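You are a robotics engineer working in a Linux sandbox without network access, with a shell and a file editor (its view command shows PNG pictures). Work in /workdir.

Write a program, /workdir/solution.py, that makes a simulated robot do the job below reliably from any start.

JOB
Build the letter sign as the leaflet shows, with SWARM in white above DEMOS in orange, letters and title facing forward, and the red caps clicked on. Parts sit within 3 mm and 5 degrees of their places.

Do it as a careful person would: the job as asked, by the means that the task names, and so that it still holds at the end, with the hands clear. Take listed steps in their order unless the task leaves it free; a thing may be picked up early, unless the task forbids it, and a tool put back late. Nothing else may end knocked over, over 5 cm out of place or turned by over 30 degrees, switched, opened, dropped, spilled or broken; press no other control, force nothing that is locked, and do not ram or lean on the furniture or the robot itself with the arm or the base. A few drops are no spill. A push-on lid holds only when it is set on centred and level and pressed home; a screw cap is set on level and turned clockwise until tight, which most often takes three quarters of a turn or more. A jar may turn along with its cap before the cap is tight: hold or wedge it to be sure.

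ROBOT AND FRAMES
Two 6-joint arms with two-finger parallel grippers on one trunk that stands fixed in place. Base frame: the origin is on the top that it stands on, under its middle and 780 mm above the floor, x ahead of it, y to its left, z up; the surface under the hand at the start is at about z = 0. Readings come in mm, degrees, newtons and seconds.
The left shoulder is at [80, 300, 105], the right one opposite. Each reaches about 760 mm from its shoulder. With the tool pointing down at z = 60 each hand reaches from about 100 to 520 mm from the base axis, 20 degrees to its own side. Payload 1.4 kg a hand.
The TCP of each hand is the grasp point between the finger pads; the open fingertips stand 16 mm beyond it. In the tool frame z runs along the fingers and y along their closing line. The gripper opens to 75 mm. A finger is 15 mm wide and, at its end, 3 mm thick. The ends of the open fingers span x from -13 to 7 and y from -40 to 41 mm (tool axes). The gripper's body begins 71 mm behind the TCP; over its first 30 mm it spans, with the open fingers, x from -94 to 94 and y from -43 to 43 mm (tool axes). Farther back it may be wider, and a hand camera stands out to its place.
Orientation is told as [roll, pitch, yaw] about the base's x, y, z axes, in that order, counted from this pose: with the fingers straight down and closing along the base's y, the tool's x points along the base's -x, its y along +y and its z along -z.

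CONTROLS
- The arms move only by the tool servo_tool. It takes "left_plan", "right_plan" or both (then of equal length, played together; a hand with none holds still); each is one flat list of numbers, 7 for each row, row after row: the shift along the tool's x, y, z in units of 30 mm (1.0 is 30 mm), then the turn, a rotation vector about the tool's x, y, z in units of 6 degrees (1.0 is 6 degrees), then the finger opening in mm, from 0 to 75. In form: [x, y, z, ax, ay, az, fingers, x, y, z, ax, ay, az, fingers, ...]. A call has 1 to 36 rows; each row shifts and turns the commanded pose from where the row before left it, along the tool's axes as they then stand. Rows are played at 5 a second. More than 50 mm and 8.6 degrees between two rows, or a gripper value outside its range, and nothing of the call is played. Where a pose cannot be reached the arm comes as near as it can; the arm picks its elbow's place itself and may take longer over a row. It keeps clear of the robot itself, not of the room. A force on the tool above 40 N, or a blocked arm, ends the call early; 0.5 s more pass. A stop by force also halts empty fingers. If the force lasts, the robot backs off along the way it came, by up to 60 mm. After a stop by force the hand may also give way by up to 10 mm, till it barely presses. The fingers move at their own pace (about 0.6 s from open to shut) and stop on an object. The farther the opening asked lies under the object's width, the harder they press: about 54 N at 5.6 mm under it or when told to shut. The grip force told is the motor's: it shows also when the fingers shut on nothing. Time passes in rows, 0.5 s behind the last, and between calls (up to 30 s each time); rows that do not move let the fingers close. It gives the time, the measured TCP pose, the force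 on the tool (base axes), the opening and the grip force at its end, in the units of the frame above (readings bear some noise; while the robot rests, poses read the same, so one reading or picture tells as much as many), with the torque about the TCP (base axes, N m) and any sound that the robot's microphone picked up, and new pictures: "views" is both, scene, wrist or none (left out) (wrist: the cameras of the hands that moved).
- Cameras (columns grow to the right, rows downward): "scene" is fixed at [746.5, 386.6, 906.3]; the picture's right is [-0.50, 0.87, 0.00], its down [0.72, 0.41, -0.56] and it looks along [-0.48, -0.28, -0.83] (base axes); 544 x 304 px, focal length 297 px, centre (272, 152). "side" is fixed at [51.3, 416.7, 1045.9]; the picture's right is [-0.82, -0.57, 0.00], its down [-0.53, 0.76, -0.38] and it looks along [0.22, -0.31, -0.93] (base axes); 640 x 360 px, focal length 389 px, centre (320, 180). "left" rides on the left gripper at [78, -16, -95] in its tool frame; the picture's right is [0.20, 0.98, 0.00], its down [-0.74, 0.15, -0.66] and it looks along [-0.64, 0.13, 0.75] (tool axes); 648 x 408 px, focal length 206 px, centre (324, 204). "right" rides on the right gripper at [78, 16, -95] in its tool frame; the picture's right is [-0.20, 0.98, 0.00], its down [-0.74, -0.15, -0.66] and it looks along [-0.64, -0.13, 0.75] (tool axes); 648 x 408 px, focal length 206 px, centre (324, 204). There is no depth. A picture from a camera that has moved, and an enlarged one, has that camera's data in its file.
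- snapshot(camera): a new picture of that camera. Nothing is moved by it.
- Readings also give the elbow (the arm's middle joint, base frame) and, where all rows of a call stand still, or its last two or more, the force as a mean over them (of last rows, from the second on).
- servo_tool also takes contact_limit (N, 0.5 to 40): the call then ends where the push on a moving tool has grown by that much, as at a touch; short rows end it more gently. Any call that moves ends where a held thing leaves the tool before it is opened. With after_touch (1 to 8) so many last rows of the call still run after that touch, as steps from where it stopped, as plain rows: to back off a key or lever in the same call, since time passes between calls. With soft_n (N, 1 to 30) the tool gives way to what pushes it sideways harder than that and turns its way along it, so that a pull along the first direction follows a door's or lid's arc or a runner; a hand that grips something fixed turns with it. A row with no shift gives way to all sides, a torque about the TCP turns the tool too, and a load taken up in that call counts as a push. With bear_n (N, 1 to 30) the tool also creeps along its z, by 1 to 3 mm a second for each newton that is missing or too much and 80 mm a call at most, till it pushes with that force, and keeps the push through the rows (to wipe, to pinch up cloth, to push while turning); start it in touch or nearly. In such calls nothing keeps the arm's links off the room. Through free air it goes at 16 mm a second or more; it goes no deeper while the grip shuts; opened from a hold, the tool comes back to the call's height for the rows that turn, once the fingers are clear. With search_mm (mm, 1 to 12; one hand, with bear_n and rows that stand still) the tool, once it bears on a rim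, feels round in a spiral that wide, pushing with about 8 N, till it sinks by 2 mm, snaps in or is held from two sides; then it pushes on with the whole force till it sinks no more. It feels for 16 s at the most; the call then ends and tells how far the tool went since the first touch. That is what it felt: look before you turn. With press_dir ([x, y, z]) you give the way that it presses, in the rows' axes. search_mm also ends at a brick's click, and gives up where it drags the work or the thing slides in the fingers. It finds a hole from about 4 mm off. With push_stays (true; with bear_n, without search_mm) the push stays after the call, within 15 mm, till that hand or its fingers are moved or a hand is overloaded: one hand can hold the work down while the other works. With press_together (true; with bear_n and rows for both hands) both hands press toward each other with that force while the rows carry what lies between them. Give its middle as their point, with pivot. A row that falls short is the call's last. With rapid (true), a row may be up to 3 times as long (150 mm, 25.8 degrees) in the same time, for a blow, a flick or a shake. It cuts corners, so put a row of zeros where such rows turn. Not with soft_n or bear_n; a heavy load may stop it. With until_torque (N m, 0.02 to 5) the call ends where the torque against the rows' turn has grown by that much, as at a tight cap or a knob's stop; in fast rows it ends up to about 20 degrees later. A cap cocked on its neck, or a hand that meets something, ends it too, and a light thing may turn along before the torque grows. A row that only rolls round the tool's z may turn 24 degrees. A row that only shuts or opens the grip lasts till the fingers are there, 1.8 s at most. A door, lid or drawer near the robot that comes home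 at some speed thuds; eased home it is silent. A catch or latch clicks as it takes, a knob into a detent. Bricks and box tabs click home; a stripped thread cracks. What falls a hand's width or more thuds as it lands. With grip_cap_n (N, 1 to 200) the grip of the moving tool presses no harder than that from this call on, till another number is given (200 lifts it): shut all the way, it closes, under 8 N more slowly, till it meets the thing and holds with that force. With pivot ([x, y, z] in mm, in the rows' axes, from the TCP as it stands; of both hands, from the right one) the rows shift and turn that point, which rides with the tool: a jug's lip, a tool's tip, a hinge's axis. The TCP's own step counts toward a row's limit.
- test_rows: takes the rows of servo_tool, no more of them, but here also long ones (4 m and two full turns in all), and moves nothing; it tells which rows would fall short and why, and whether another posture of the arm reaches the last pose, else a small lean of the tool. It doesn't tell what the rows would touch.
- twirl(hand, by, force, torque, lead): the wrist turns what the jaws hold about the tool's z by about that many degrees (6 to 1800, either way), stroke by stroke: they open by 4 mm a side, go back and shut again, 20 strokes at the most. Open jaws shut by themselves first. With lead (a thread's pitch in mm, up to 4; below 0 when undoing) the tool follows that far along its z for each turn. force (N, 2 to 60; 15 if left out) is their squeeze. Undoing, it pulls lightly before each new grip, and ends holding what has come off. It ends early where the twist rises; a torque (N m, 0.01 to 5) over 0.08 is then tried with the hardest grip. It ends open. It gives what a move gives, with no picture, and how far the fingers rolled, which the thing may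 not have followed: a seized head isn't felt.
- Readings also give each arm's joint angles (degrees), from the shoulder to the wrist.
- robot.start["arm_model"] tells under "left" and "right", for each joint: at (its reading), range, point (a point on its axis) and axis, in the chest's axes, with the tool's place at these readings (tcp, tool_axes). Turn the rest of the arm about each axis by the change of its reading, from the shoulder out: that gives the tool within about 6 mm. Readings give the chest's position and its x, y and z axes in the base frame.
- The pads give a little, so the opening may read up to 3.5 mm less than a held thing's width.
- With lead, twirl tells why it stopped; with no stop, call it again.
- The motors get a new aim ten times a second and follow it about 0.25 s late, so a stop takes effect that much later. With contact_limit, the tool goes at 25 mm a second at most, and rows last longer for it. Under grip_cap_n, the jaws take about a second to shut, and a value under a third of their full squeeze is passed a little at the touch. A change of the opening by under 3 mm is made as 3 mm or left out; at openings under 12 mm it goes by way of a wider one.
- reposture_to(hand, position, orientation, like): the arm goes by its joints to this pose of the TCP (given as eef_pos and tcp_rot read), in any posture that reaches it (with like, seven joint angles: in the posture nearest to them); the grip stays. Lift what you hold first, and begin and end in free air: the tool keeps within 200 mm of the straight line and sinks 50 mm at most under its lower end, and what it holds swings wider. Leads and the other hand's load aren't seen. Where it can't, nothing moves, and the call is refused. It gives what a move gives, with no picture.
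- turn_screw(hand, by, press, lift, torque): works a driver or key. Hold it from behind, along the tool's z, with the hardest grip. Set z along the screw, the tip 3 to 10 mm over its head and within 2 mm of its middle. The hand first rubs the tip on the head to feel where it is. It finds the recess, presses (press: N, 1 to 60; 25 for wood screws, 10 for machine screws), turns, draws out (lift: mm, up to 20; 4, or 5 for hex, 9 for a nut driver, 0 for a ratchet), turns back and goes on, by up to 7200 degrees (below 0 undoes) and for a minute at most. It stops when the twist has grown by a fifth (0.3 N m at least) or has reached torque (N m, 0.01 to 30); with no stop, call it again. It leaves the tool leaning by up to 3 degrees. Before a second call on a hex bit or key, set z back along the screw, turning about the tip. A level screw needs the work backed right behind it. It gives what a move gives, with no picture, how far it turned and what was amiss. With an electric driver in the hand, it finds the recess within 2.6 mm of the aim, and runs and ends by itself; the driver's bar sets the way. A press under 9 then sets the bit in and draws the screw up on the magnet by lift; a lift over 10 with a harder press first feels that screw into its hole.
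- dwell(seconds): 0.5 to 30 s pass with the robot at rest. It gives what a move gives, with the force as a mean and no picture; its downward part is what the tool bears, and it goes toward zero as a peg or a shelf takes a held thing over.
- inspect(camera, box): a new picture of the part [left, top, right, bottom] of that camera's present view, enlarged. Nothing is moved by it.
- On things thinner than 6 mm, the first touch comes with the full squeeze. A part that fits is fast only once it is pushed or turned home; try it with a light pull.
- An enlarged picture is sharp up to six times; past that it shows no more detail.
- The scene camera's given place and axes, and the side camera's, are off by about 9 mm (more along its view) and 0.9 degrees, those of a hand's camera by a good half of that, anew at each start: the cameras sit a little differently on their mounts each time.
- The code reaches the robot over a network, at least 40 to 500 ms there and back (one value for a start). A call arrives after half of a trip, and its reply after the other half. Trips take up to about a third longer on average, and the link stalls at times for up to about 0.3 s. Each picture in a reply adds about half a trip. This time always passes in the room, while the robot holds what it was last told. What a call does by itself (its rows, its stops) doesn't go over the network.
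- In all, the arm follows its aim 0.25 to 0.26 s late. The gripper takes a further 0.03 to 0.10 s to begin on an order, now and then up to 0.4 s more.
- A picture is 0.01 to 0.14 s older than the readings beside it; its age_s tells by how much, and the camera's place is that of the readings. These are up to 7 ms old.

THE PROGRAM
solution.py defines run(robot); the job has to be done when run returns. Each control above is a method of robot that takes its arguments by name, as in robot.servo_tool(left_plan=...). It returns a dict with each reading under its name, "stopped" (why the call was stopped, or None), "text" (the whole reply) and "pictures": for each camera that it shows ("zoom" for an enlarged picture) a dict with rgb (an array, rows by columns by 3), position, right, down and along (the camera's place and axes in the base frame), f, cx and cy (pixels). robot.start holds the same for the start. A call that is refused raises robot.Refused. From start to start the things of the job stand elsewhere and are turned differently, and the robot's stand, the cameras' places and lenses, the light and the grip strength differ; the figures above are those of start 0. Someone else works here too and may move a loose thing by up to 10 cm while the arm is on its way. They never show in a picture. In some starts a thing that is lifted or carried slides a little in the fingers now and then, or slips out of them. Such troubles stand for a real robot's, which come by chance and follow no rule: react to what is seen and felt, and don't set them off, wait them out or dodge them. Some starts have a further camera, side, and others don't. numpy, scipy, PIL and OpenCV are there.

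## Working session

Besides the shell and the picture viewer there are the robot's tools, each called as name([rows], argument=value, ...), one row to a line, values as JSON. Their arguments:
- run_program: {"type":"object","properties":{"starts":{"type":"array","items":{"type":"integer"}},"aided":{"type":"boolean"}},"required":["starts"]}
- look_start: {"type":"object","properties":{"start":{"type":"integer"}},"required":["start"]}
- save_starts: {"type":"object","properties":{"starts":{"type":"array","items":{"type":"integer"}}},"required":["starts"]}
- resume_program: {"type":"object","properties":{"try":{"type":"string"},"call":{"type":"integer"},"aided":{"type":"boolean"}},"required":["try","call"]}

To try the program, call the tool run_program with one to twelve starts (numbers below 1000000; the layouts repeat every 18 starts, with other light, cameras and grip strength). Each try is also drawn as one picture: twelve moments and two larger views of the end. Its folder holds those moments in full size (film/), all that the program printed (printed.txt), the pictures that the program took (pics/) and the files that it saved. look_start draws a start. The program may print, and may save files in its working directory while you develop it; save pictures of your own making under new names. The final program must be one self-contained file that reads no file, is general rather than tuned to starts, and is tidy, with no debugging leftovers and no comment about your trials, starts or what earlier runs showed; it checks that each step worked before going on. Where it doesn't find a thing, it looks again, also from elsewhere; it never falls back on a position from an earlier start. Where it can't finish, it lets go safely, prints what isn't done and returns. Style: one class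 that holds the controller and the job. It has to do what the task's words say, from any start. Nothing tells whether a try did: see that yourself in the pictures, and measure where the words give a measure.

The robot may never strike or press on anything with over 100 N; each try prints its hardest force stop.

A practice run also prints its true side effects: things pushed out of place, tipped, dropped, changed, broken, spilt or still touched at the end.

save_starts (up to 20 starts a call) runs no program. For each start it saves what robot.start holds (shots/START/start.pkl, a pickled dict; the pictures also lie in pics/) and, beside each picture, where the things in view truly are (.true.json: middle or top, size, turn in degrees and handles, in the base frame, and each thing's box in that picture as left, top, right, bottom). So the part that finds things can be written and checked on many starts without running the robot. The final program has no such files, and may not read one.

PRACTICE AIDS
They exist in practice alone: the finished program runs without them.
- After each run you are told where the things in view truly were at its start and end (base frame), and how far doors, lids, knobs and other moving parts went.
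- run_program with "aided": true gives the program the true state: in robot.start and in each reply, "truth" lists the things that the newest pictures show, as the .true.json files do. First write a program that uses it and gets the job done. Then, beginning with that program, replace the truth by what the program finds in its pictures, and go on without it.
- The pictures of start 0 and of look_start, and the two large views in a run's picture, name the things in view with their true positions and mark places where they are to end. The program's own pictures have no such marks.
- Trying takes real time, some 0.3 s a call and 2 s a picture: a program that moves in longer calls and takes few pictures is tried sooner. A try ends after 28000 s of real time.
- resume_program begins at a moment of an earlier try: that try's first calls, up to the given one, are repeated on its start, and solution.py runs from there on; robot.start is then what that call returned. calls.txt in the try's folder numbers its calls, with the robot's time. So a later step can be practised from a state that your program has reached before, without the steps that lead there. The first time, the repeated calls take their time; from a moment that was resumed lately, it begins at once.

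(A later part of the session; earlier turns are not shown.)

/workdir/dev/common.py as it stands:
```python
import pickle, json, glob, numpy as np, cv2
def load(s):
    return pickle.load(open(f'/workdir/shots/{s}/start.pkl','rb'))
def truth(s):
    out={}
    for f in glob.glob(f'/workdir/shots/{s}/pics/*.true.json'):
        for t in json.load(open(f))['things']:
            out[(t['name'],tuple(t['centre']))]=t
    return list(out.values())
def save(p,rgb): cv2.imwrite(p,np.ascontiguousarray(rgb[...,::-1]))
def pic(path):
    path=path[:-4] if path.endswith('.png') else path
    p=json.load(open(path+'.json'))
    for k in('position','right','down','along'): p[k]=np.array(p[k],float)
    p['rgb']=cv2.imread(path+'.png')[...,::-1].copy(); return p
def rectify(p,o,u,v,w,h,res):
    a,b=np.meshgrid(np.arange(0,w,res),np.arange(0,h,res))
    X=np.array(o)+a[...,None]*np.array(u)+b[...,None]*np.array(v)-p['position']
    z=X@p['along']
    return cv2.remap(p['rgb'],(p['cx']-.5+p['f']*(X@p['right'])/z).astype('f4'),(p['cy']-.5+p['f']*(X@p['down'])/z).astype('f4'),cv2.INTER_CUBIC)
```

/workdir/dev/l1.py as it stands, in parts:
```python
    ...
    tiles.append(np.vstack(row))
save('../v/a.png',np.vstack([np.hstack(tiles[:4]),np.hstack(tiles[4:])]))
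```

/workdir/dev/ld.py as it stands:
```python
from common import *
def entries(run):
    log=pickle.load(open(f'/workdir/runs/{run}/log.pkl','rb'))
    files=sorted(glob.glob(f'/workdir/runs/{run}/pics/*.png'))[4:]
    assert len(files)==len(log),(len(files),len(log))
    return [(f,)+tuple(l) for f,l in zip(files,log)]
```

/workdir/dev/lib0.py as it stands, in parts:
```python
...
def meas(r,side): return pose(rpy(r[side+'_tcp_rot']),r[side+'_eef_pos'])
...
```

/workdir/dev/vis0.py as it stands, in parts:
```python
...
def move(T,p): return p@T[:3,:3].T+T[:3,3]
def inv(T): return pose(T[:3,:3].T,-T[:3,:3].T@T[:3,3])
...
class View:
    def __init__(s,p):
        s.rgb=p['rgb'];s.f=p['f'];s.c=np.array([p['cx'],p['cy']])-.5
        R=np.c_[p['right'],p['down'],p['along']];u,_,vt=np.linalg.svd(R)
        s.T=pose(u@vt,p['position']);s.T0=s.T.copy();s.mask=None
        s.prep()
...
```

View /workdir/v/a.png

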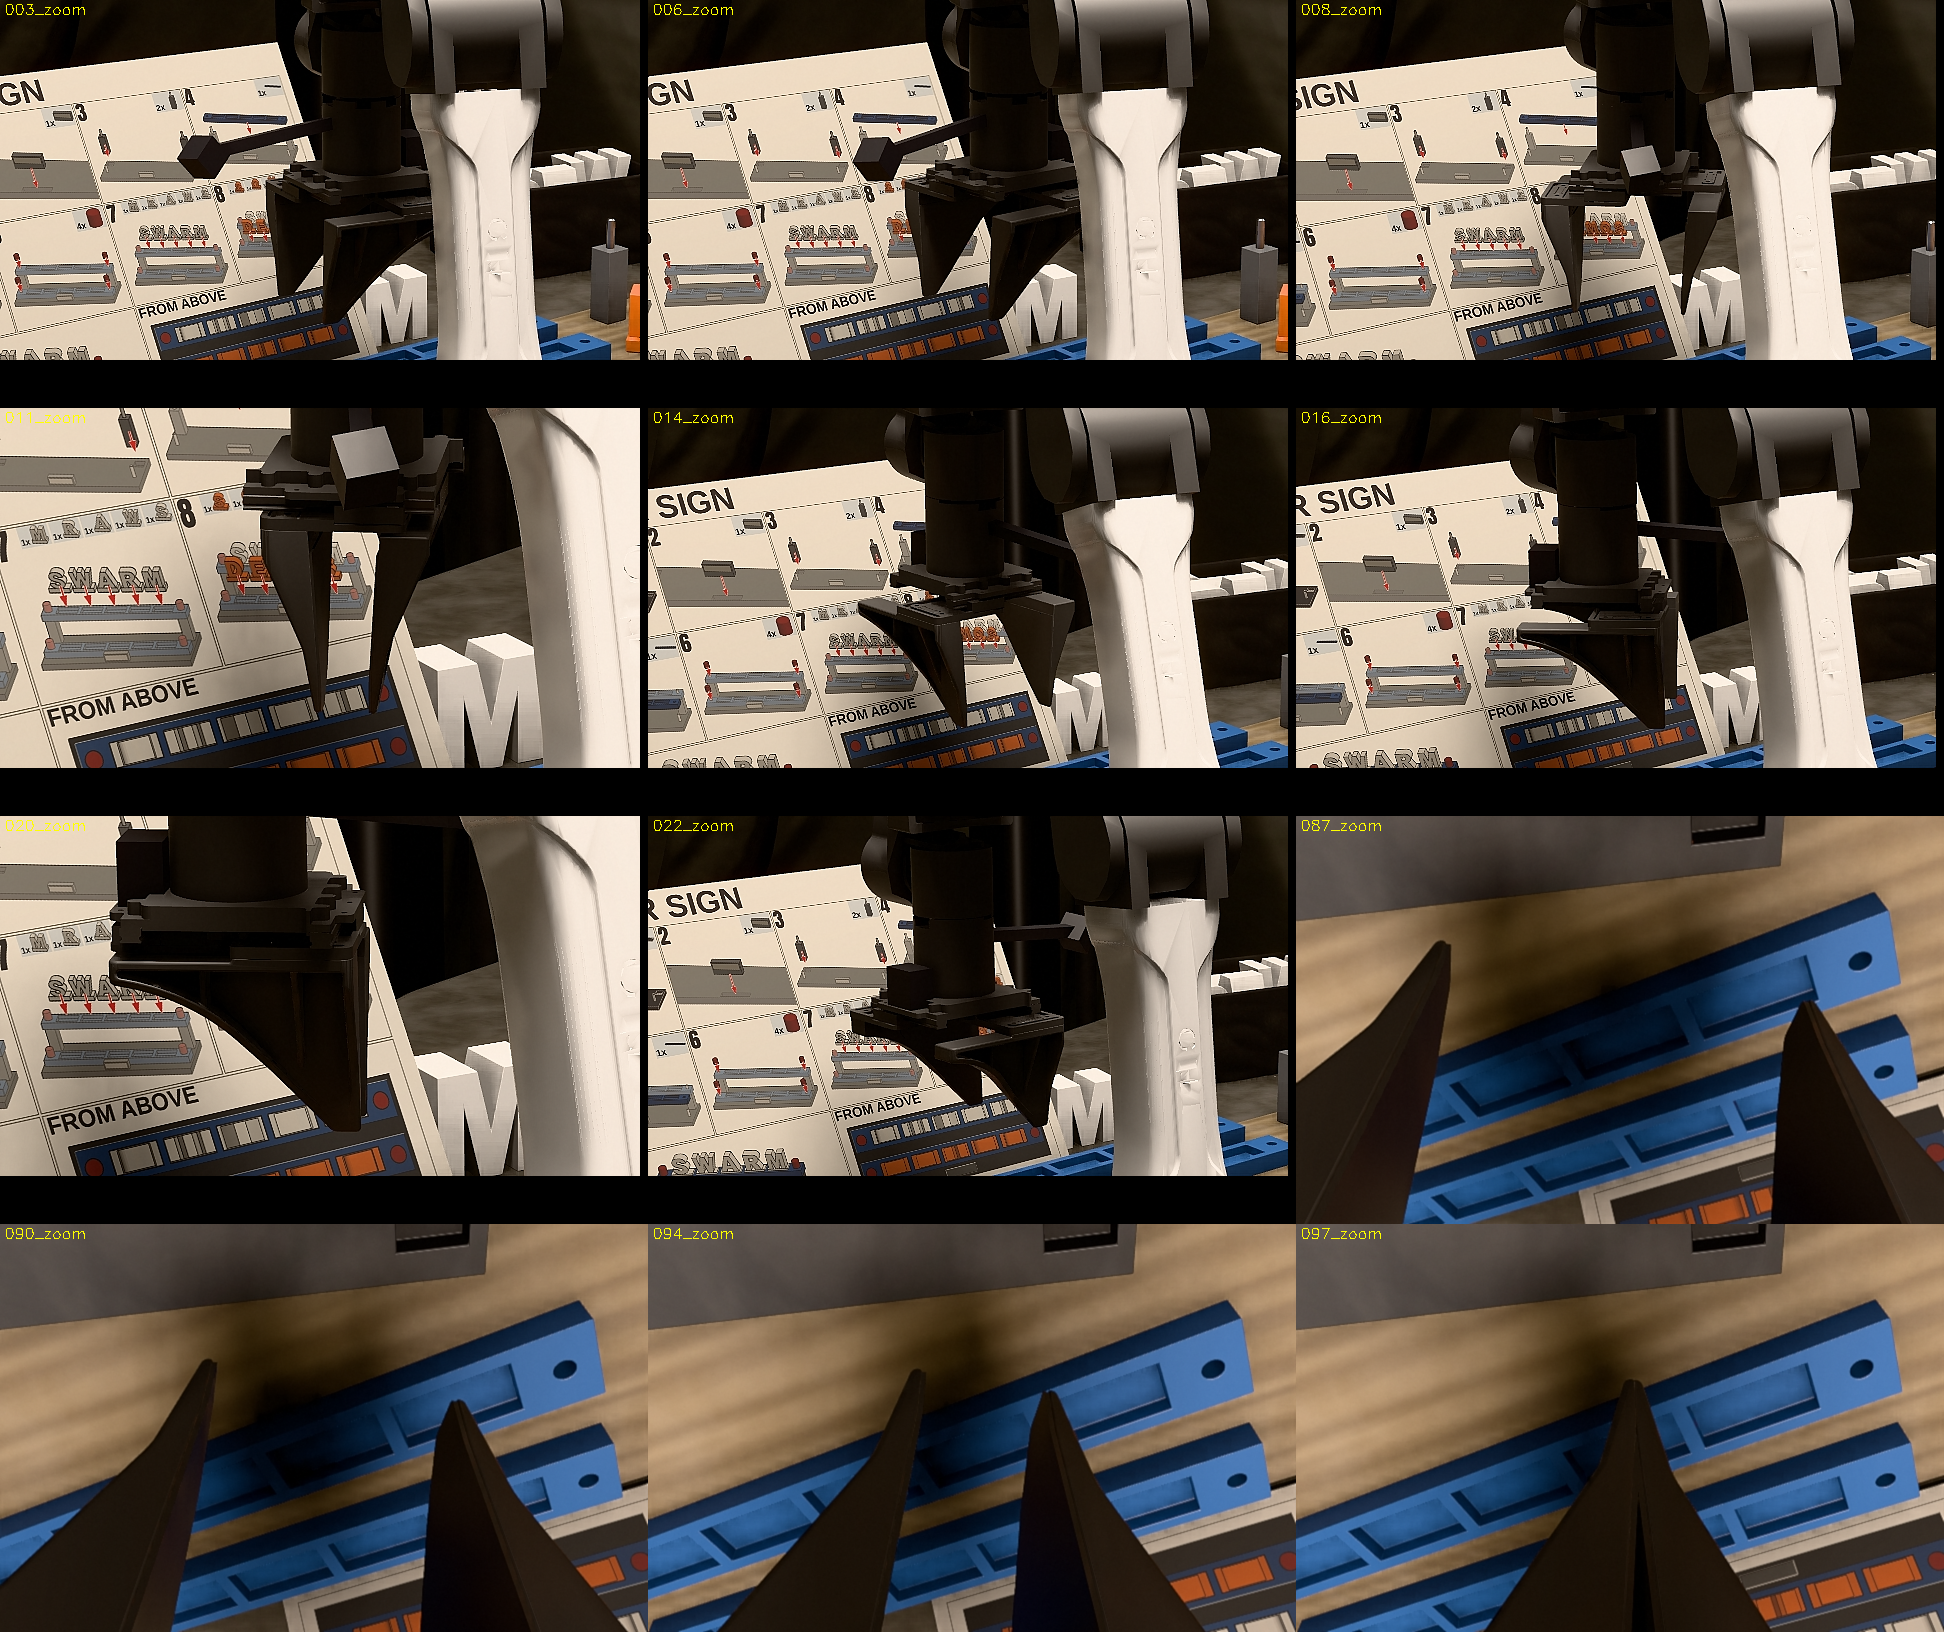

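```bash
cd /workdir/dev; cat > g1.py <<'E'
from ld import *
from vis0 import *
E=[e for e in entries('005_start2') if e[1]=='grip']
def grid(im,x0,y0,res,sx=1,sy=1):
    im=(255*(im/255.)**.45).astype('u1');h,w=im.shape[:2]
    for i in range(0,int(w*res),10):
        x=int(i/res);im[:,x]=im[:,x]*.75+np.array([0,60,60]);
        if i%20==0: cv2.putText(im,str(x0+sx*i),(x,12),0,.4,(255,0,0),1)
    for i in range(0,int(h*res),10):
        y=int(i/res);im[y]=im[y]*.75+np.array([0,60,60]);cv2.putText(im,str(y0+sy*i),(0,y),0,.4,(255,0,0),1)
    return im
out=[]
e=E[6];T=meas(e[4],'left');p=pic(e[0]);eye=move(inv(T),p['position']);print(eye,e[4]['left_opening'])
out.append(grid(rectify(p,move(T,np.array([-130,np.sign(eye[1])*10,-150])),T[:3,0],T[:3,2],190,190,.22),-130,-150,.22))
e=E[3];T=meas(e[4],'left');p=pic(e[0]);eye=move(inv(T),p['position']);print(eye,e[4]['left_opening'])
out.append(grid(rectify(p,move(T,np.array([5,-90,-150])),T[:3,1],T[:3,2],190,190,.22),-90,-150,.22))
save('../v/a.png',np.hstack(out))
E
python3 g1.py
```

```text
[ 137.73 1195.59 -373.13] 19.9
[1189.52 -138.84 -394.1 ] 20.2
```

View /workdir/v/a.png

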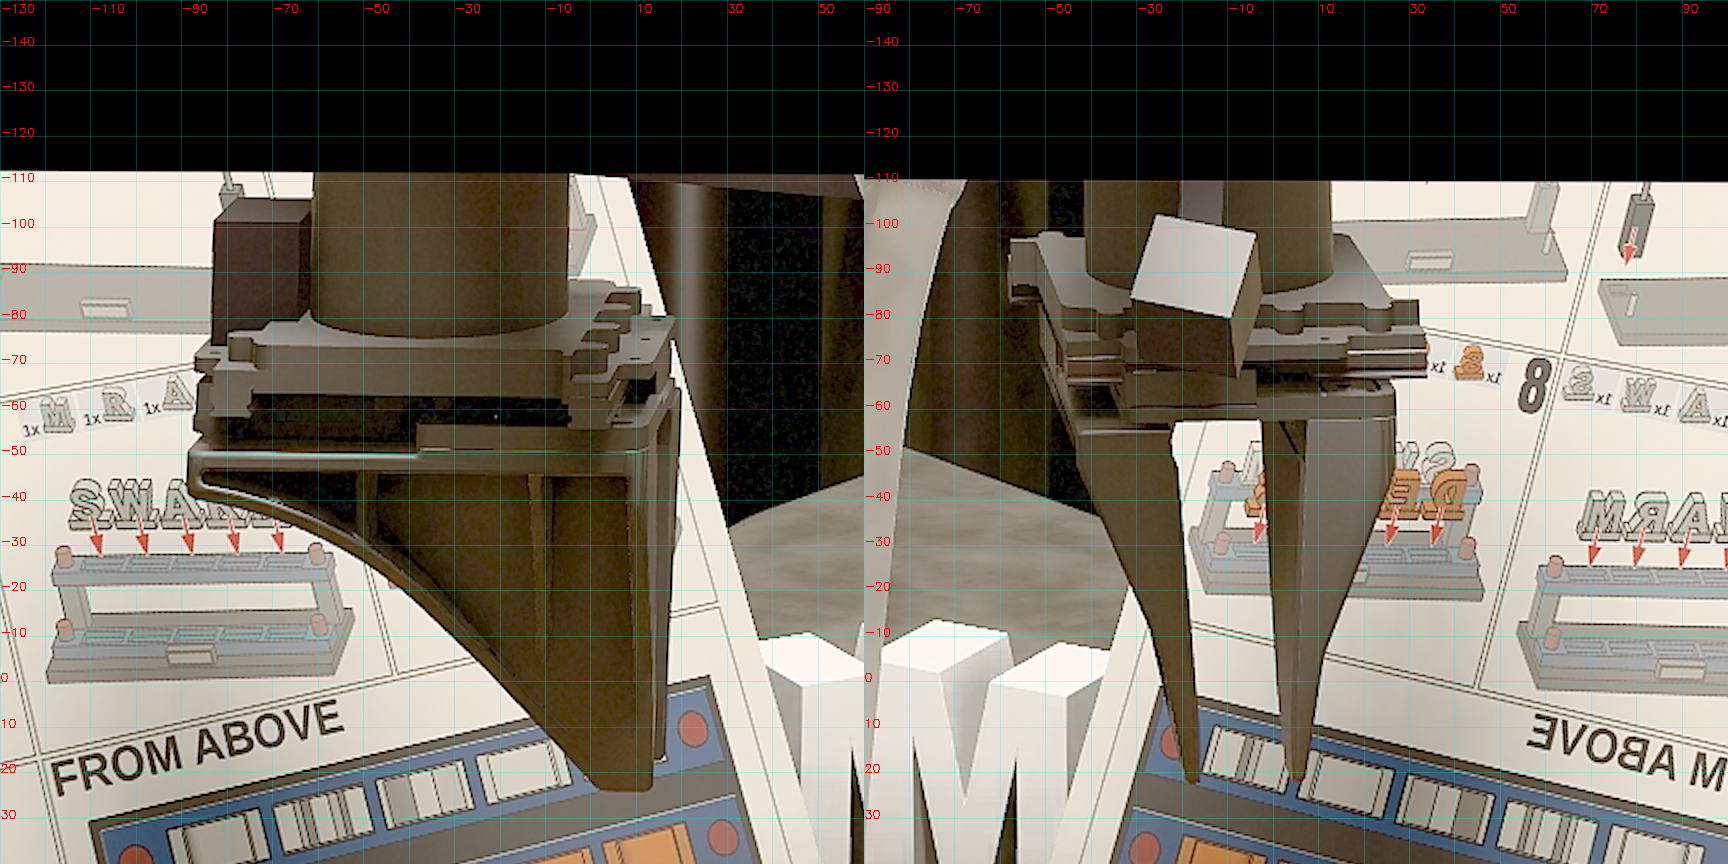

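```bash
cd /workdir; ls; ls dev runs v | head -120; cat dev/lib0.py
```

```text
dev
pics
runs
shots
solution.py
start0
v
dev:
c1.pkl
c1.py
c1.txt
c2.pkl
c2.py
c3.py
c4.py
c5.py
common.py
e1.py
e2.py
e3.py
g1.py
kin0.py
l1.py
ld.py
lib0.py
mont.py
shapes0.py
vis0.py

runs:
002_start1
003_start3
004_start10
004_start3
005_start13
005_start14
005_start2

v:
a.png
b.png
side0.png
side1.png
side2.png
import numpy as np, cv2, pickle, time, os
from scipy.spatial.transform import Rotation as Ro
np.set_printoptions(precision=2,suppress=True,linewidth=160)
DOWN=np.diag([-1.,1,-1])
def rx(a): return Ro.from_euler('x',a,degrees=True).as_matrix()
def ry(a): return Ro.from_euler('y',a,degrees=True).as_matrix()
def rz(a): return Ro.from_euler('z',a,degrees=True).as_matrix()
def pose(R,p):
    T=np.eye(4);T[:3,:3]=R;T[:3,3]=p;return T
def rpy(r): return Ro.from_euler('xyz',r,degrees=True).as_matrix()@DOWN
SG={'left':np.array([-1,1,1,1,1,1.]),'right':np.array([1,1,1,1,-1,-1.])}
def canon(side,j):
    j=np.array(j,float)[[0,1,3,4,5,6]]-np.array([0,0,90,90,90,0])
    return j*SG[side]
def tr(x,y,z): return pose(np.eye(3),[x,y,z])
def ro(R): return pose(R,[0,0,0])
def fk(side,q):
    y=300 if side=='left' else -300
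    return tr(60,y,105)@ro(rz(q[0]))@tr(20,0,0)@ro(ry(q[1]))@tr(0,0,264)@ro(ry(q[2]))@tr(245,0,60)@ro(ry(q[3]))@tr(0,0,-74)@ro(rx(q[4]))@ro(rz(q[5]))@tr(-44,0,-166.3)@ro(DOWN)
def ik(side,T):
    R=T[:3,:3];w=T[:3,3]+R@[-44,0,-166.3]-[60,300 if side=='left' else -300,105]
    q1=np.degrees(np.arctan2(w[1],w[0]))
    ph,q5,q6=Ro.from_matrix(rz(-q1)@R@DOWN).as_euler('YXZ',degrees=True)
    v=rz(-q1)@w+ry(ph)@[0,0,74]-[20,0,0]
    L=np.hypot(245,60);d=np.hypot(v[0],v[2]);c=(d*d-264**2-L*L)/(2*264*L)
    if abs(c)>1: return None
    e=np.arccos(c);q2=np.degrees(np.arctan2(v[0],v[2])-np.arctan2(L*np.sin(e),264+L*np.cos(e)))
    q3=np.degrees(e-np.arctan2(245,60))
    return np.array([q1,q2,q3,ph-q2-q3,q5,q6])
LO=np.array([-148,-88,-88,-178,-88,-118.]);HI=np.array([148,118,85,-2,88,118.])
def ok(side,T):
    q=ik(side,T); return q is not None and (q>LO).all() and (q<HI).all()
def meas(r,side): return pose(rpy(r[side+'_tcp_rot']),r[side+'_eef_pos'])
def rows(A,B,grip,step=40,rot=8):
    D=np.linalg.inv(A)@B; rv=Ro.from_matrix(D[:3,:3]).as_rotvec(degrees=True)
    n=int(max(1,np.ceil(np.linalg.norm(D[:3,3])/step),np.ceil(np.linalg.norm(rv)/rot)))
    out=[];P=A
    for i in range(1,n+1):
        Q=A@pose(Ro.from_rotvec(rv*i/n,degrees=True).as_matrix(),D[:3,3]*i/n)
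        d=np.linalg.inv(P)@Q
        out+=list(d[:3,3]/30)+list(Ro.from_matrix(d[:3,:3]).as_rotvec(degrees=True)/6)+[grip];P=Q
    return [float(x) for x in out]
def err(A,B):
    return B[:3,3]-A[:3,3],Ro.from_matrix(B[:3,:3]@A[:3,:3].T).as_rotvec(degrees=True)
def step_row(P,Q,grip):
    d=np.linalg.inv(P)@Q
    return [float(x) for x in list(d[:3,3]/30)+list(Ro.from_matrix(d[:3,:3]).as_rotvec(degrees=True)/6)+[grip]]
def jrows(side,qa,qb,grip,step=45,rot=8):
    for n in range(1,200):
        Ts=[fk(side,qa+(qb-qa)*i/n) for i in range(n+1)]
        rs=[step_row(Ts[i],Ts[i+1],grip) for i in range(n)]
        a=np.array(rs)
        if np.linalg.norm(a[:,:3],axis=1).max()*30<step and np.linalg.norm(a[:,3:6],axis=1).max()*6<rot: return rs
def project(p,X):
    d=np.asarray(X,float)-p['position']; z=d@p['along']
    return np.stack([p['cx']+p['f']*(d@p['right'])/z,p['cy']+p['f']*(d@p['down'])/z],-1),z
def slim(r): return {k:(v if k!='pictures' else {c:{a:b for a,b in p.items() if a!='rgb'} for c,p in v.items()}) for k,v in r.items()}
```

```bash
cd /workdir; cat dev/common.py dev/vis0.py dev/shapes0.py dev/ld.py dev/e3.py
```

```text
import pickle, json, glob, numpy as np, cv2
def load(s):
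    return pickle.load(open(f'/workdir/shots/{s}/start.pkl','rb'))
def truth(s):
    out={}
    for f in glob.glob(f'/workdir/shots/{s}/pics/*.true.json'):
        for t in json.load(open(f))['things']:
            out[(t['name'],tuple(t['centre']))]=t
    return list(out.values())
def save(p,rgb): cv2.imwrite(p,np.ascontiguousarray(rgb[...,::-1]))
def pic(path):
    path=path[:-4] if path.endswith('.png') else path
    p=json.load(open(path+'.json'))
    for k in('position','right','down','along'): p[k]=np.array(p[k],float)
    p['rgb']=cv2.imread(path+'.png')[...,::-1].copy(); return p
def rectify(p,o,u,v,w,h,res):
    a,b=np.meshgrid(np.arange(0,w,res),np.arange(0,h,res))
    X=np.array(o)+a[...,None]*np.array(u)+b[...,None]*np.array(v)-p['position']
    z=X@p['along']
    return cv2.remap(p['rgb'],(p['cx']-.5+p['f']*(X@p['right'])/z).astype('f4'),(p['cy']-.5+p['f']*(X@p['down'])/z).astype('f4'),cv2.INTER_CUBIC)
from lib0 import *
from common import *
def rect(w,h,x=0,y=0): return np.array([[-w,-h],[w,-h],[w,h],[-w,h]])/2+[x,y]
def circle(d,x=0,y=0,n=24):
    a=np.arange(n)*2*np.pi/n; return np.c_[np.cos(a),np.sin(a)]*d/2+[x,y]
def move(T,p): return p@T[:3,:3].T+T[:3,3]
def inv(T): return pose(T[:3,:3].T,-T[:3,:3].T@T[:3,3])
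def expm(x): return pose(Ro.from_rotvec(x[3:]).as_matrix(),x[:3])
def logm(T): return np.r_[T[:3,3],Ro.from_matrix(T[:3,:3]).as_rotvec()]
class Shape:
    RES=0.4
    def __init__(s,prisms,axis='z',step=2.0):
        """prisms: (outline, low, high, solid)"""
        s.frame=np.eye(3) if axis=='z' else np.array([[1.,0,0],[0,0,-1],[0,1,0]])
        E=[];ids=[]
        for pi,(loop,lo,hi,solid) in enumerate(prisms):
            loop=np.asarray(loop,float)
            d=np.roll(loop,-1,0)-loop
            area=(loop[:,0]*d[:,1]-loop[:,1]*d[:,0]).sum()
            L=np.linalg.norm(d,axis=1);t=np.c_[d/L[:,None],0*L]
            n=np.c_[t[:,1],-t[:,0],0*L]*np.sign(area)*(1 if solid else -1)
            up=np.array([0,0,1.])
            for i in range(len(loop)):
                k=max(1,int(round(L[i]/(step*(1+L[i]/120)))))
                for a in (np.arange(k)+.5)/k:
                    p=loop[i]+a*d[i]
                    for j,w in enumerate((lo,hi)):
                        E.append([np.r_[p,w],t[i],n[i],up]);ids.append((pi,i,j,0,a))
                k=max(1,int(round((hi-lo)/step)))
                sm=t[i]@t[i-1]>0.87
                for a in (np.arange(k)+.5)/k:
                    E.append([np.r_[loop[i],lo+a*(hi-lo)],up,n[i],n[i-1]]);ids.append((pi,i,2,sm,a))
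        E=np.array(E);s.ids=np.array(ids)
        allp=np.vstack([p[0] for p in prisms])
        s.o=allp.min(0)-2;size=np.ceil((allp.max(0)+2-s.o)/s.RES).astype(int)
        s.lo=np.full(size[::-1],1e3,'f4');s.hi=-s.lo
        for loop,lo,hi,solid in prisms:
            m=np.zeros(size[::-1],np.uint8)
            cv2.fillPoly(m,[np.round(((loop-s.o)/s.RES-.5)*16).astype(np.int32)],1,shift=4);m=m>0
            if solid: s.lo[m]=np.minimum(s.lo[m],lo);s.hi[m]=np.maximum(s.hi[m],hi)
            else:
                top=m&(hi>=s.hi-.01);bot=m&(lo<=s.lo+.01)
                s.hi[top]=lo;s.lo[bot]=hi
                s.hi[top&bot]=-1e3;s.lo[top&bot]=1e3
        k=np.ones((3,3),np.uint8);s.lo=cv2.dilate(s.lo,k)+.3;s.hi=cv2.erode(s.hi,k)-.3
        s.box=np.array([np.r_[allp.min(0),min(p[1] for p in prisms)],np.r_[allp.max(0),max(p[2] for p in prisms)]])
        mid=(s.box[0,2]+s.box[1,2])/2
        cap=s.ids[:,2]<2
        upw=s.inside(E[:,0]+[0,0,1]-E[:,2]*1.2)&s.inside(E[:,0]+[0,0,1]+E[:,2]*1.2)
        dnw=s.inside(E[:,0]-[0,0,1]-E[:,2]*1.2)&s.inside(E[:,0]-[0,0,1]+E[:,2]*1.2)
        upn=s.inside(E[:,0]+[0,0,1]-E[:,2]*1.2);dnn=s.inside(E[:,0]-[0,0,1]-E[:,2]*1.2)
        down=cap&(upw|(upn&~dnn))
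        E[down,3]*=-1
        s.concave=cap&(upw|dnw)
        keep=~s.inside(E[:,0])&~(cap&upw&dnw)
        E=E[keep]@s.frame.T;s.ids=s.ids[keep];s.concave=s.concave[keep]
        s.pts,s.tan,s.n1,s.n2=E[:,0],E[:,1],E[:,2],E[:,3];s.smooth=s.ids[:,3]>0
    def inside(s,p):
        i=np.clip(((p[...,0]-s.o[0])/s.RES).astype(int),0,s.lo.shape[1]-1);j=np.clip(((p[...,1]-s.o[1])/s.RES).astype(int),0,s.lo.shape[0]-1)
        return (p[...,2]>s.lo[j,i])&(p[...,2]<s.hi[j,i])
    def hides(s,p,eye):
        p=p@s.frame;d=eye@s.frame-p
        with np.errstate(divide='ignore',invalid='ignore'):
            a=(s.box[0]-p)/d;b=(s.box[1]-p)/d
        t0=np.maximum(np.minimum(a,b).max(1),0);t1=np.minimum(np.maximum(a,b).min(1),1)
        k=np.flatnonzero(t1>t0);out=np.zeros(len(p),bool)
        if len(k):
            t=t0[k,None]+(t1-t0)[k,None]*np.linspace(.08,1,24)**1.6
            out[k]=s.inside(p[k,None]+t[...,None]*d[k,None]).any(1)
        return out
    def facing(s,eye):
        v=eye-s.pts;v/=np.linalg.norm(v,axis=1)[:,None]
        a=(v*s.n1).sum(1);b=(v*s.n2).sum(1)
        return np.flatnonzero(np.where(s.smooth,a*b<0,np.where(s.concave,np.minimum(a,b)>0.03,np.maximum(a,b)>0.03)))
class View:
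    def __init__(s,p):
        s.rgb=p['rgb'];s.f=p['f'];s.c=np.array([p['cx'],p['cy']])-.5
        R=np.c_[p['right'],p['down'],p['along']];u,_,vt=np.linalg.svd(R)
        s.T=pose(u@vt,p['position']);s.T0=s.T.copy();s.mask=None
        s.prep()
    def prep(s):
        im=cv2.GaussianBlur(s.rgb.astype('f4'),(0,0),.7)
        s.gx=cv2.Sobel(im,-1,1,0,ksize=3,scale=1/8);s.gy=cv2.Sobel(im,-1,0,1,ksize=3,scale=1/8)
        s.lev=cv2.GaussianBlur(im.max(2),(0,0),3)+25
    def px(s,X):
        p=move(inv(s.T),X);return p[...,:2]/p[...,2:]*s.f+s.c,p[...,2]
def edges(v,shape,T,others=(),thin=1):
    eye=move(inv(T),v.T[:3,3]);k=shape.facing(eye)[::thin]
    X=move(T,shape.pts[k]);uv,z=v.px(X);h,w=v.rgb.shape[:2]
    ok=(z>15)&(uv[:,0]>3)&(uv[:,0]<w-4)&(uv[:,1]>3)&(uv[:,1]<h-4)
    if v.mask is not None: ok[ok]=v.mask[uv[ok,1].astype(int),uv[ok,0].astype(int)]==0
    k=k[ok];k=k[~shape.hides(shape.pts[k],eye)]
    for o,To in others:
        if o is shape and To is T: continue
        k=k[~o.hides(move(inv(To)@T,shape.pts[k]),move(inv(To),v.T[:3,3]))]
    return k
def search(v,shape,T,k,R,ncand=3):
    X=move(T,shape.pts[k]);uv,z=v.px(X);t=v.px(X+shape.tan[k]@T[:3,:3].T*.5)[0]-uv
    t/=np.linalg.norm(t,axis=1)[:,None]+1e-9;n=np.c_[-t[:,1],t[:,0]]
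    o=np.arange(-R-1,R+2);P=(uv[:,None]+o[:,None]*n[:,None]).astype('f4')
    gx=gy=0
    for a in(-1.5,0,1.5):
        Q=P+(a*t[:,None]).astype('f4')
        gx=gx+cv2.remap(v.gx,Q,None,cv2.INTER_LINEAR)/3;gy=gy+cv2.remap(v.gy,Q,None,cv2.INTER_LINEAR)/3
    gn=np.linalg.norm(gx*n[:,0,None,None]+gy*n[:,1,None,None],axis=2);gt=np.linalg.norm(gx*t[:,0,None,None]+gy*t[:,1,None,None],axis=2)
    st=((gn-1.5*gt)/cv2.remap(v.lev,P,None,cv2.INTER_LINEAR,borderValue=1e3))[:,1:-1]
    a,b,c=gn[:,:-2],gn[:,1:-1],gn[:,2:]
    st=np.where((b>=a)&(b>c),np.maximum(st,0),0)
    off=o[1:-1]+np.clip(.5*(a-c)/np.minimum(a-2*b+c,-1e-6),-.5,.5)
    i=np.argsort(-st,1)[:,:ncand]
    st=np.take_along_axis(st,i,1);off=np.take_along_axis(off,i,1)
    return n,(uv*n).sum(1)[:,None]+off,st
def resid(v,X,n,m,st,sig):
    p=move(inv(v.T),X);uv=p[:,:2]/p[:,2:]*v.f+v.c
    r=m-(uv*n).sum(1)[:,None]
    q=st**2/(st**2+.03**2)*np.sqrt(np.minimum(st,.3)/.3+.05)*np.exp(-.5*(r/sig)**2)
    i=q.argmax(1);a=np.arange(len(r));r=r[a,i];w=q[a,i]
    g=np.c_[n,-(p[:,:2]*n).sum(1)/p[:,2]]*(v.f/p[:,2:])@v.T[:3,:3].T
    return r,w,g
def fitcam(v,objs,sched=((12,6),(6,3),(3,1.2),(3,.7))):
    for R,sig in sched:
        D=[]
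        for sh,T in objs:
            k=edges(v,sh,T,objs)
            if len(k): D.append((move(T,sh.pts[k]),)+search(v,sh,T,k,R))
        if not D: return 0,0,None
        if len(D)>1: X,n,m,st=[np.concatenate(x) for x in zip(*D)]
        else: X,n,m,st=D[0]
        for it in range(4):
            r,w,g=resid(v,X,n,m,st,sig)
            J=-np.c_[g,np.cross(X-v.T[:3,3],g)]
            H=J.T@(J*w[:,None]);x=np.linalg.solve(H+np.diag([1e-2]*3+[300]*3)*sig**2,J.T@(w*r))
            v.T=pose(Ro.from_rotvec(x[3:]).as_matrix()@v.T[:3,:3],v.T[:3,3]+x[:3])
    return w.mean(),len(w),H
def draw(v,objs,sc=2,gamma=.7):
    im=cv2.resize((255*(v.rgb/255.)**gamma).astype('u1'),None,fx=sc,fy=sc,interpolation=cv2.INTER_CUBIC)
    for sh,T in objs:
        k=edges(v,sh,T,objs);uv,z=v.px(move(T,sh.pts[k]))
        for p in (uv+.5)*sc-.5: cv2.circle(im,(int(p[0]*8),int(p[1]*8)),8,(0,255,0),-1,cv2.LINE_AA,3)
    return im
def tpose(t,h): return pose(rz(t['yaw']),np.array(t['centre'])-[0,0,h/2])
from vis0 import *
G=dict(rl=350,rw=38,rh=16,pl=51.2,pw=25.2,pd=8,pitch=58,hx=161,hd=9.2,bl=360,bw=125,bh=14,sw=25.2,sy=37.5,sd=8,py=-17.5,pin=8,tl=59.2,tw=15.2,ty=-50.5,td=6,ph=44)
def rail(g=G): return Shape([(rect(g['rl'],g['rw']),0,g['rh'],1)]+[(rect(g['pl'],g['pw'],i*g['pitch']),g['rh']-g['pd'],g['rh'],0) for i in range(-2,3)]+[(circle(g['hd'],s*g['hx']),0,g['rh'],0) for s in(-1,1)])
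def base(g=G): return Shape([(rect(g['bl'],g['bw']),0,g['bh'],1)]+[(rect(g['sw'],g['sw'],s*g['hx'],g['sy']),g['bh']-g['sd'],g['bh'],0) for s in(-1,1)]+[(rect(g['tl'],g['tw'],0,g['ty']),g['bh']-g['td'],g['bh'],0)]+[(circle(g['pin'],s*g['hx'],g['py']),g['bh'],g['ph'],1) for s in(-1,1)])
from common import *
def entries(run):
    log=pickle.load(open(f'/workdir/runs/{run}/log.pkl','rb'))
    files=sorted(glob.glob(f'/workdir/runs/{run}/pics/*.png'))[4:]
    assert len(files)==len(log),(len(files),len(log))
    return [(f,)+tuple(l) for f,l in zip(files,log)]
def run(robot):
    rng=np.random.default_rng(int(robot.start['pictures']['scene']['position'][0])%1000)
    truth=robot.start['truth']
    Q={s:ik(s,meas(robot.start,s)) for s in SG}
    log=[]
    def go(s,q,views='none',grip=75):
        rs=jrows(s,Q[s],q,grip,70,16)+[[0]*6+[grip]]*2
        r=robot.servo_tool(**{s+'_plan':sum(rs,[])},views=views,rapid=True); Q[s]=q
        if r['stopped'] or 'short' in r['text']: print(r['stopped'],[l for l in r['text'].split('\n') if 'short' in l])
        return r
    def zoom(cam,pic,X,half,r,tag):
        uv,z=project(pic,X); H,W=pic['rgb'].shape[:2]; w=max(pic['f']*half/z,W/12);h=w*H/W
        u=np.clip(uv[0],w,W-w);v=np.clip(uv[1],h,H-h)
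        r2=robot.inspect(camera=cam,box=[int(u-w),int(v-h),int(u+w),int(v+h)]); log.append((tag,cam,Q.get(cam),slim(r),slim(r2)))
    park={'left':np.array([50,-10,0,-40,0,0.]),'right':np.array([-50,-10,0,-40,0,0.])}
    b=[t for t in truth if t['name']=='sign base'][0]['centre']
    go('right',park['right'])
    if abs(robot.start['pictures']['side']['position'][0]+636.9)<1:
        for yaw in (-100,-85,-40,5,50,95):
            T=pose(rz(yaw)@DOWN,[360,230,140]); r=go('left',ik('left',T))
            zoom('side',robot.start['pictures']['side'],move(T,np.array([-20,0,-70.])),230,r,'grip')
            if yaw in(-40,50):
                r=go('left',Q['left'],grip=20);r=go('left',Q['left'],grip=20)
                zoom('side',robot.start['pictures']['side'],move(T,np.array([0,0,-30.])),130,r,'grip')
    go('left',park['left'])
    for s in SG:
        sg=1 if s=='left' else -1
        mine=[t for t in truth if t['name'] not in('sign base','letter rail') and (t['centre'][1]-b[1])*sg>0]
        for t in mine:
          for rep in range(2):
            best=None
            for k in range(1500):
                X=np.array(t['centre'],float)
                p=[X[0]+rng.uniform(-130,130),X[1]+rng.uniform(-130,130),rng.uniform(85,150)]
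                if p[0]>420 or p[0]<120 or (p[2]<135 and p[0]>370 and s=='right'): continue
                T=pose(rx(rng.normal()*12)@ry(rng.normal()*12)@rz(rng.uniform(-150,150))@DOWN,p)
                c=move(T,np.array([78,-16*sg,-95.]));loc=(X-c)@T[:3,:3]
                al=loc@[-.64,.13*sg,.75];u=loc@[.2*sg,.98,0]/al;v=loc@[-.74,.15*sg,-.66]/al
                if al<0 or abs(u)>1.1 or not -.75<v<-.3: continue
                q=ik(s,T)
                if q is None or (q<LO+5).any() or (q>HI-5).any(): continue
                e=rz(-t['yaw'])@(c-X);d=np.linalg.norm(e)
                sc=(abs(e[1]) if rep==0 else abs(e[0])*.5+abs(e[1])*.8)/d/d*(1+.2*rng.random())
                for o in truth:
                    if o is t or o['name'] in('sign base','letter rail'): continue
                    ray=X+(c-X)*np.linspace(0,1,30)[:,None]-[0,0,20];ray=ray[ray[:,2]<62]
                    if (np.linalg.norm(ray[:,:2]-o['centre'][:2],axis=1)<32).any(): sc*=.4
                if best is None or sc>best[0]: best=(sc,q,T)
            if best is None: continue
            sc,q,T=best
            up=lambda q:(lambda T:next(u for u in (ik(s,tr(0,0,max(0,150-T[2,3]))@T),) ))(fk(s,q))
            def high(q):
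                u=up(q);u=q if u is None else u;return np.clip(u,LO+4,HI-4)
            go(s,high(Q[s]));go(s,high(q));r=go(s,q,'wrist');log.append(('full',s,q,slim(r),slim(r)))
            zoom(s,r['pictures'][s],t['centre'],85 if 'riser' not in t['name'] else 120,r,t['name'])
        go(s,high(Q[s]))
        T=pose(rz(-sg*35)@DOWN,[300,b[1]+sg*100,135]) if ok(s,pose(rz(-sg*35)@DOWN,[300,b[1]+sg*100,135])) else pose(DOWN,[300,sg*250,135])
        for g in (75,50,25,0):
            go(s,ik(s,T),grip=g); r=go(s,ik(s,T),'wrist',grip=g);log.append(('fullgrip',s,Q[s],slim(r),slim(r)))
            r2=robot.inspect(camera=s,box=[216,130,432,266]); log.append(('owngrip',s,Q[s],slim(r),slim(r2)))
        go(s,np.array([Q[s][0],-10,0,-60,0,0])); go(s,park[s])
    pickle.dump(log,open('log.pkl','wb'))
def move(T,p): return p@T[:3,:3].T+T[:3,3]
```

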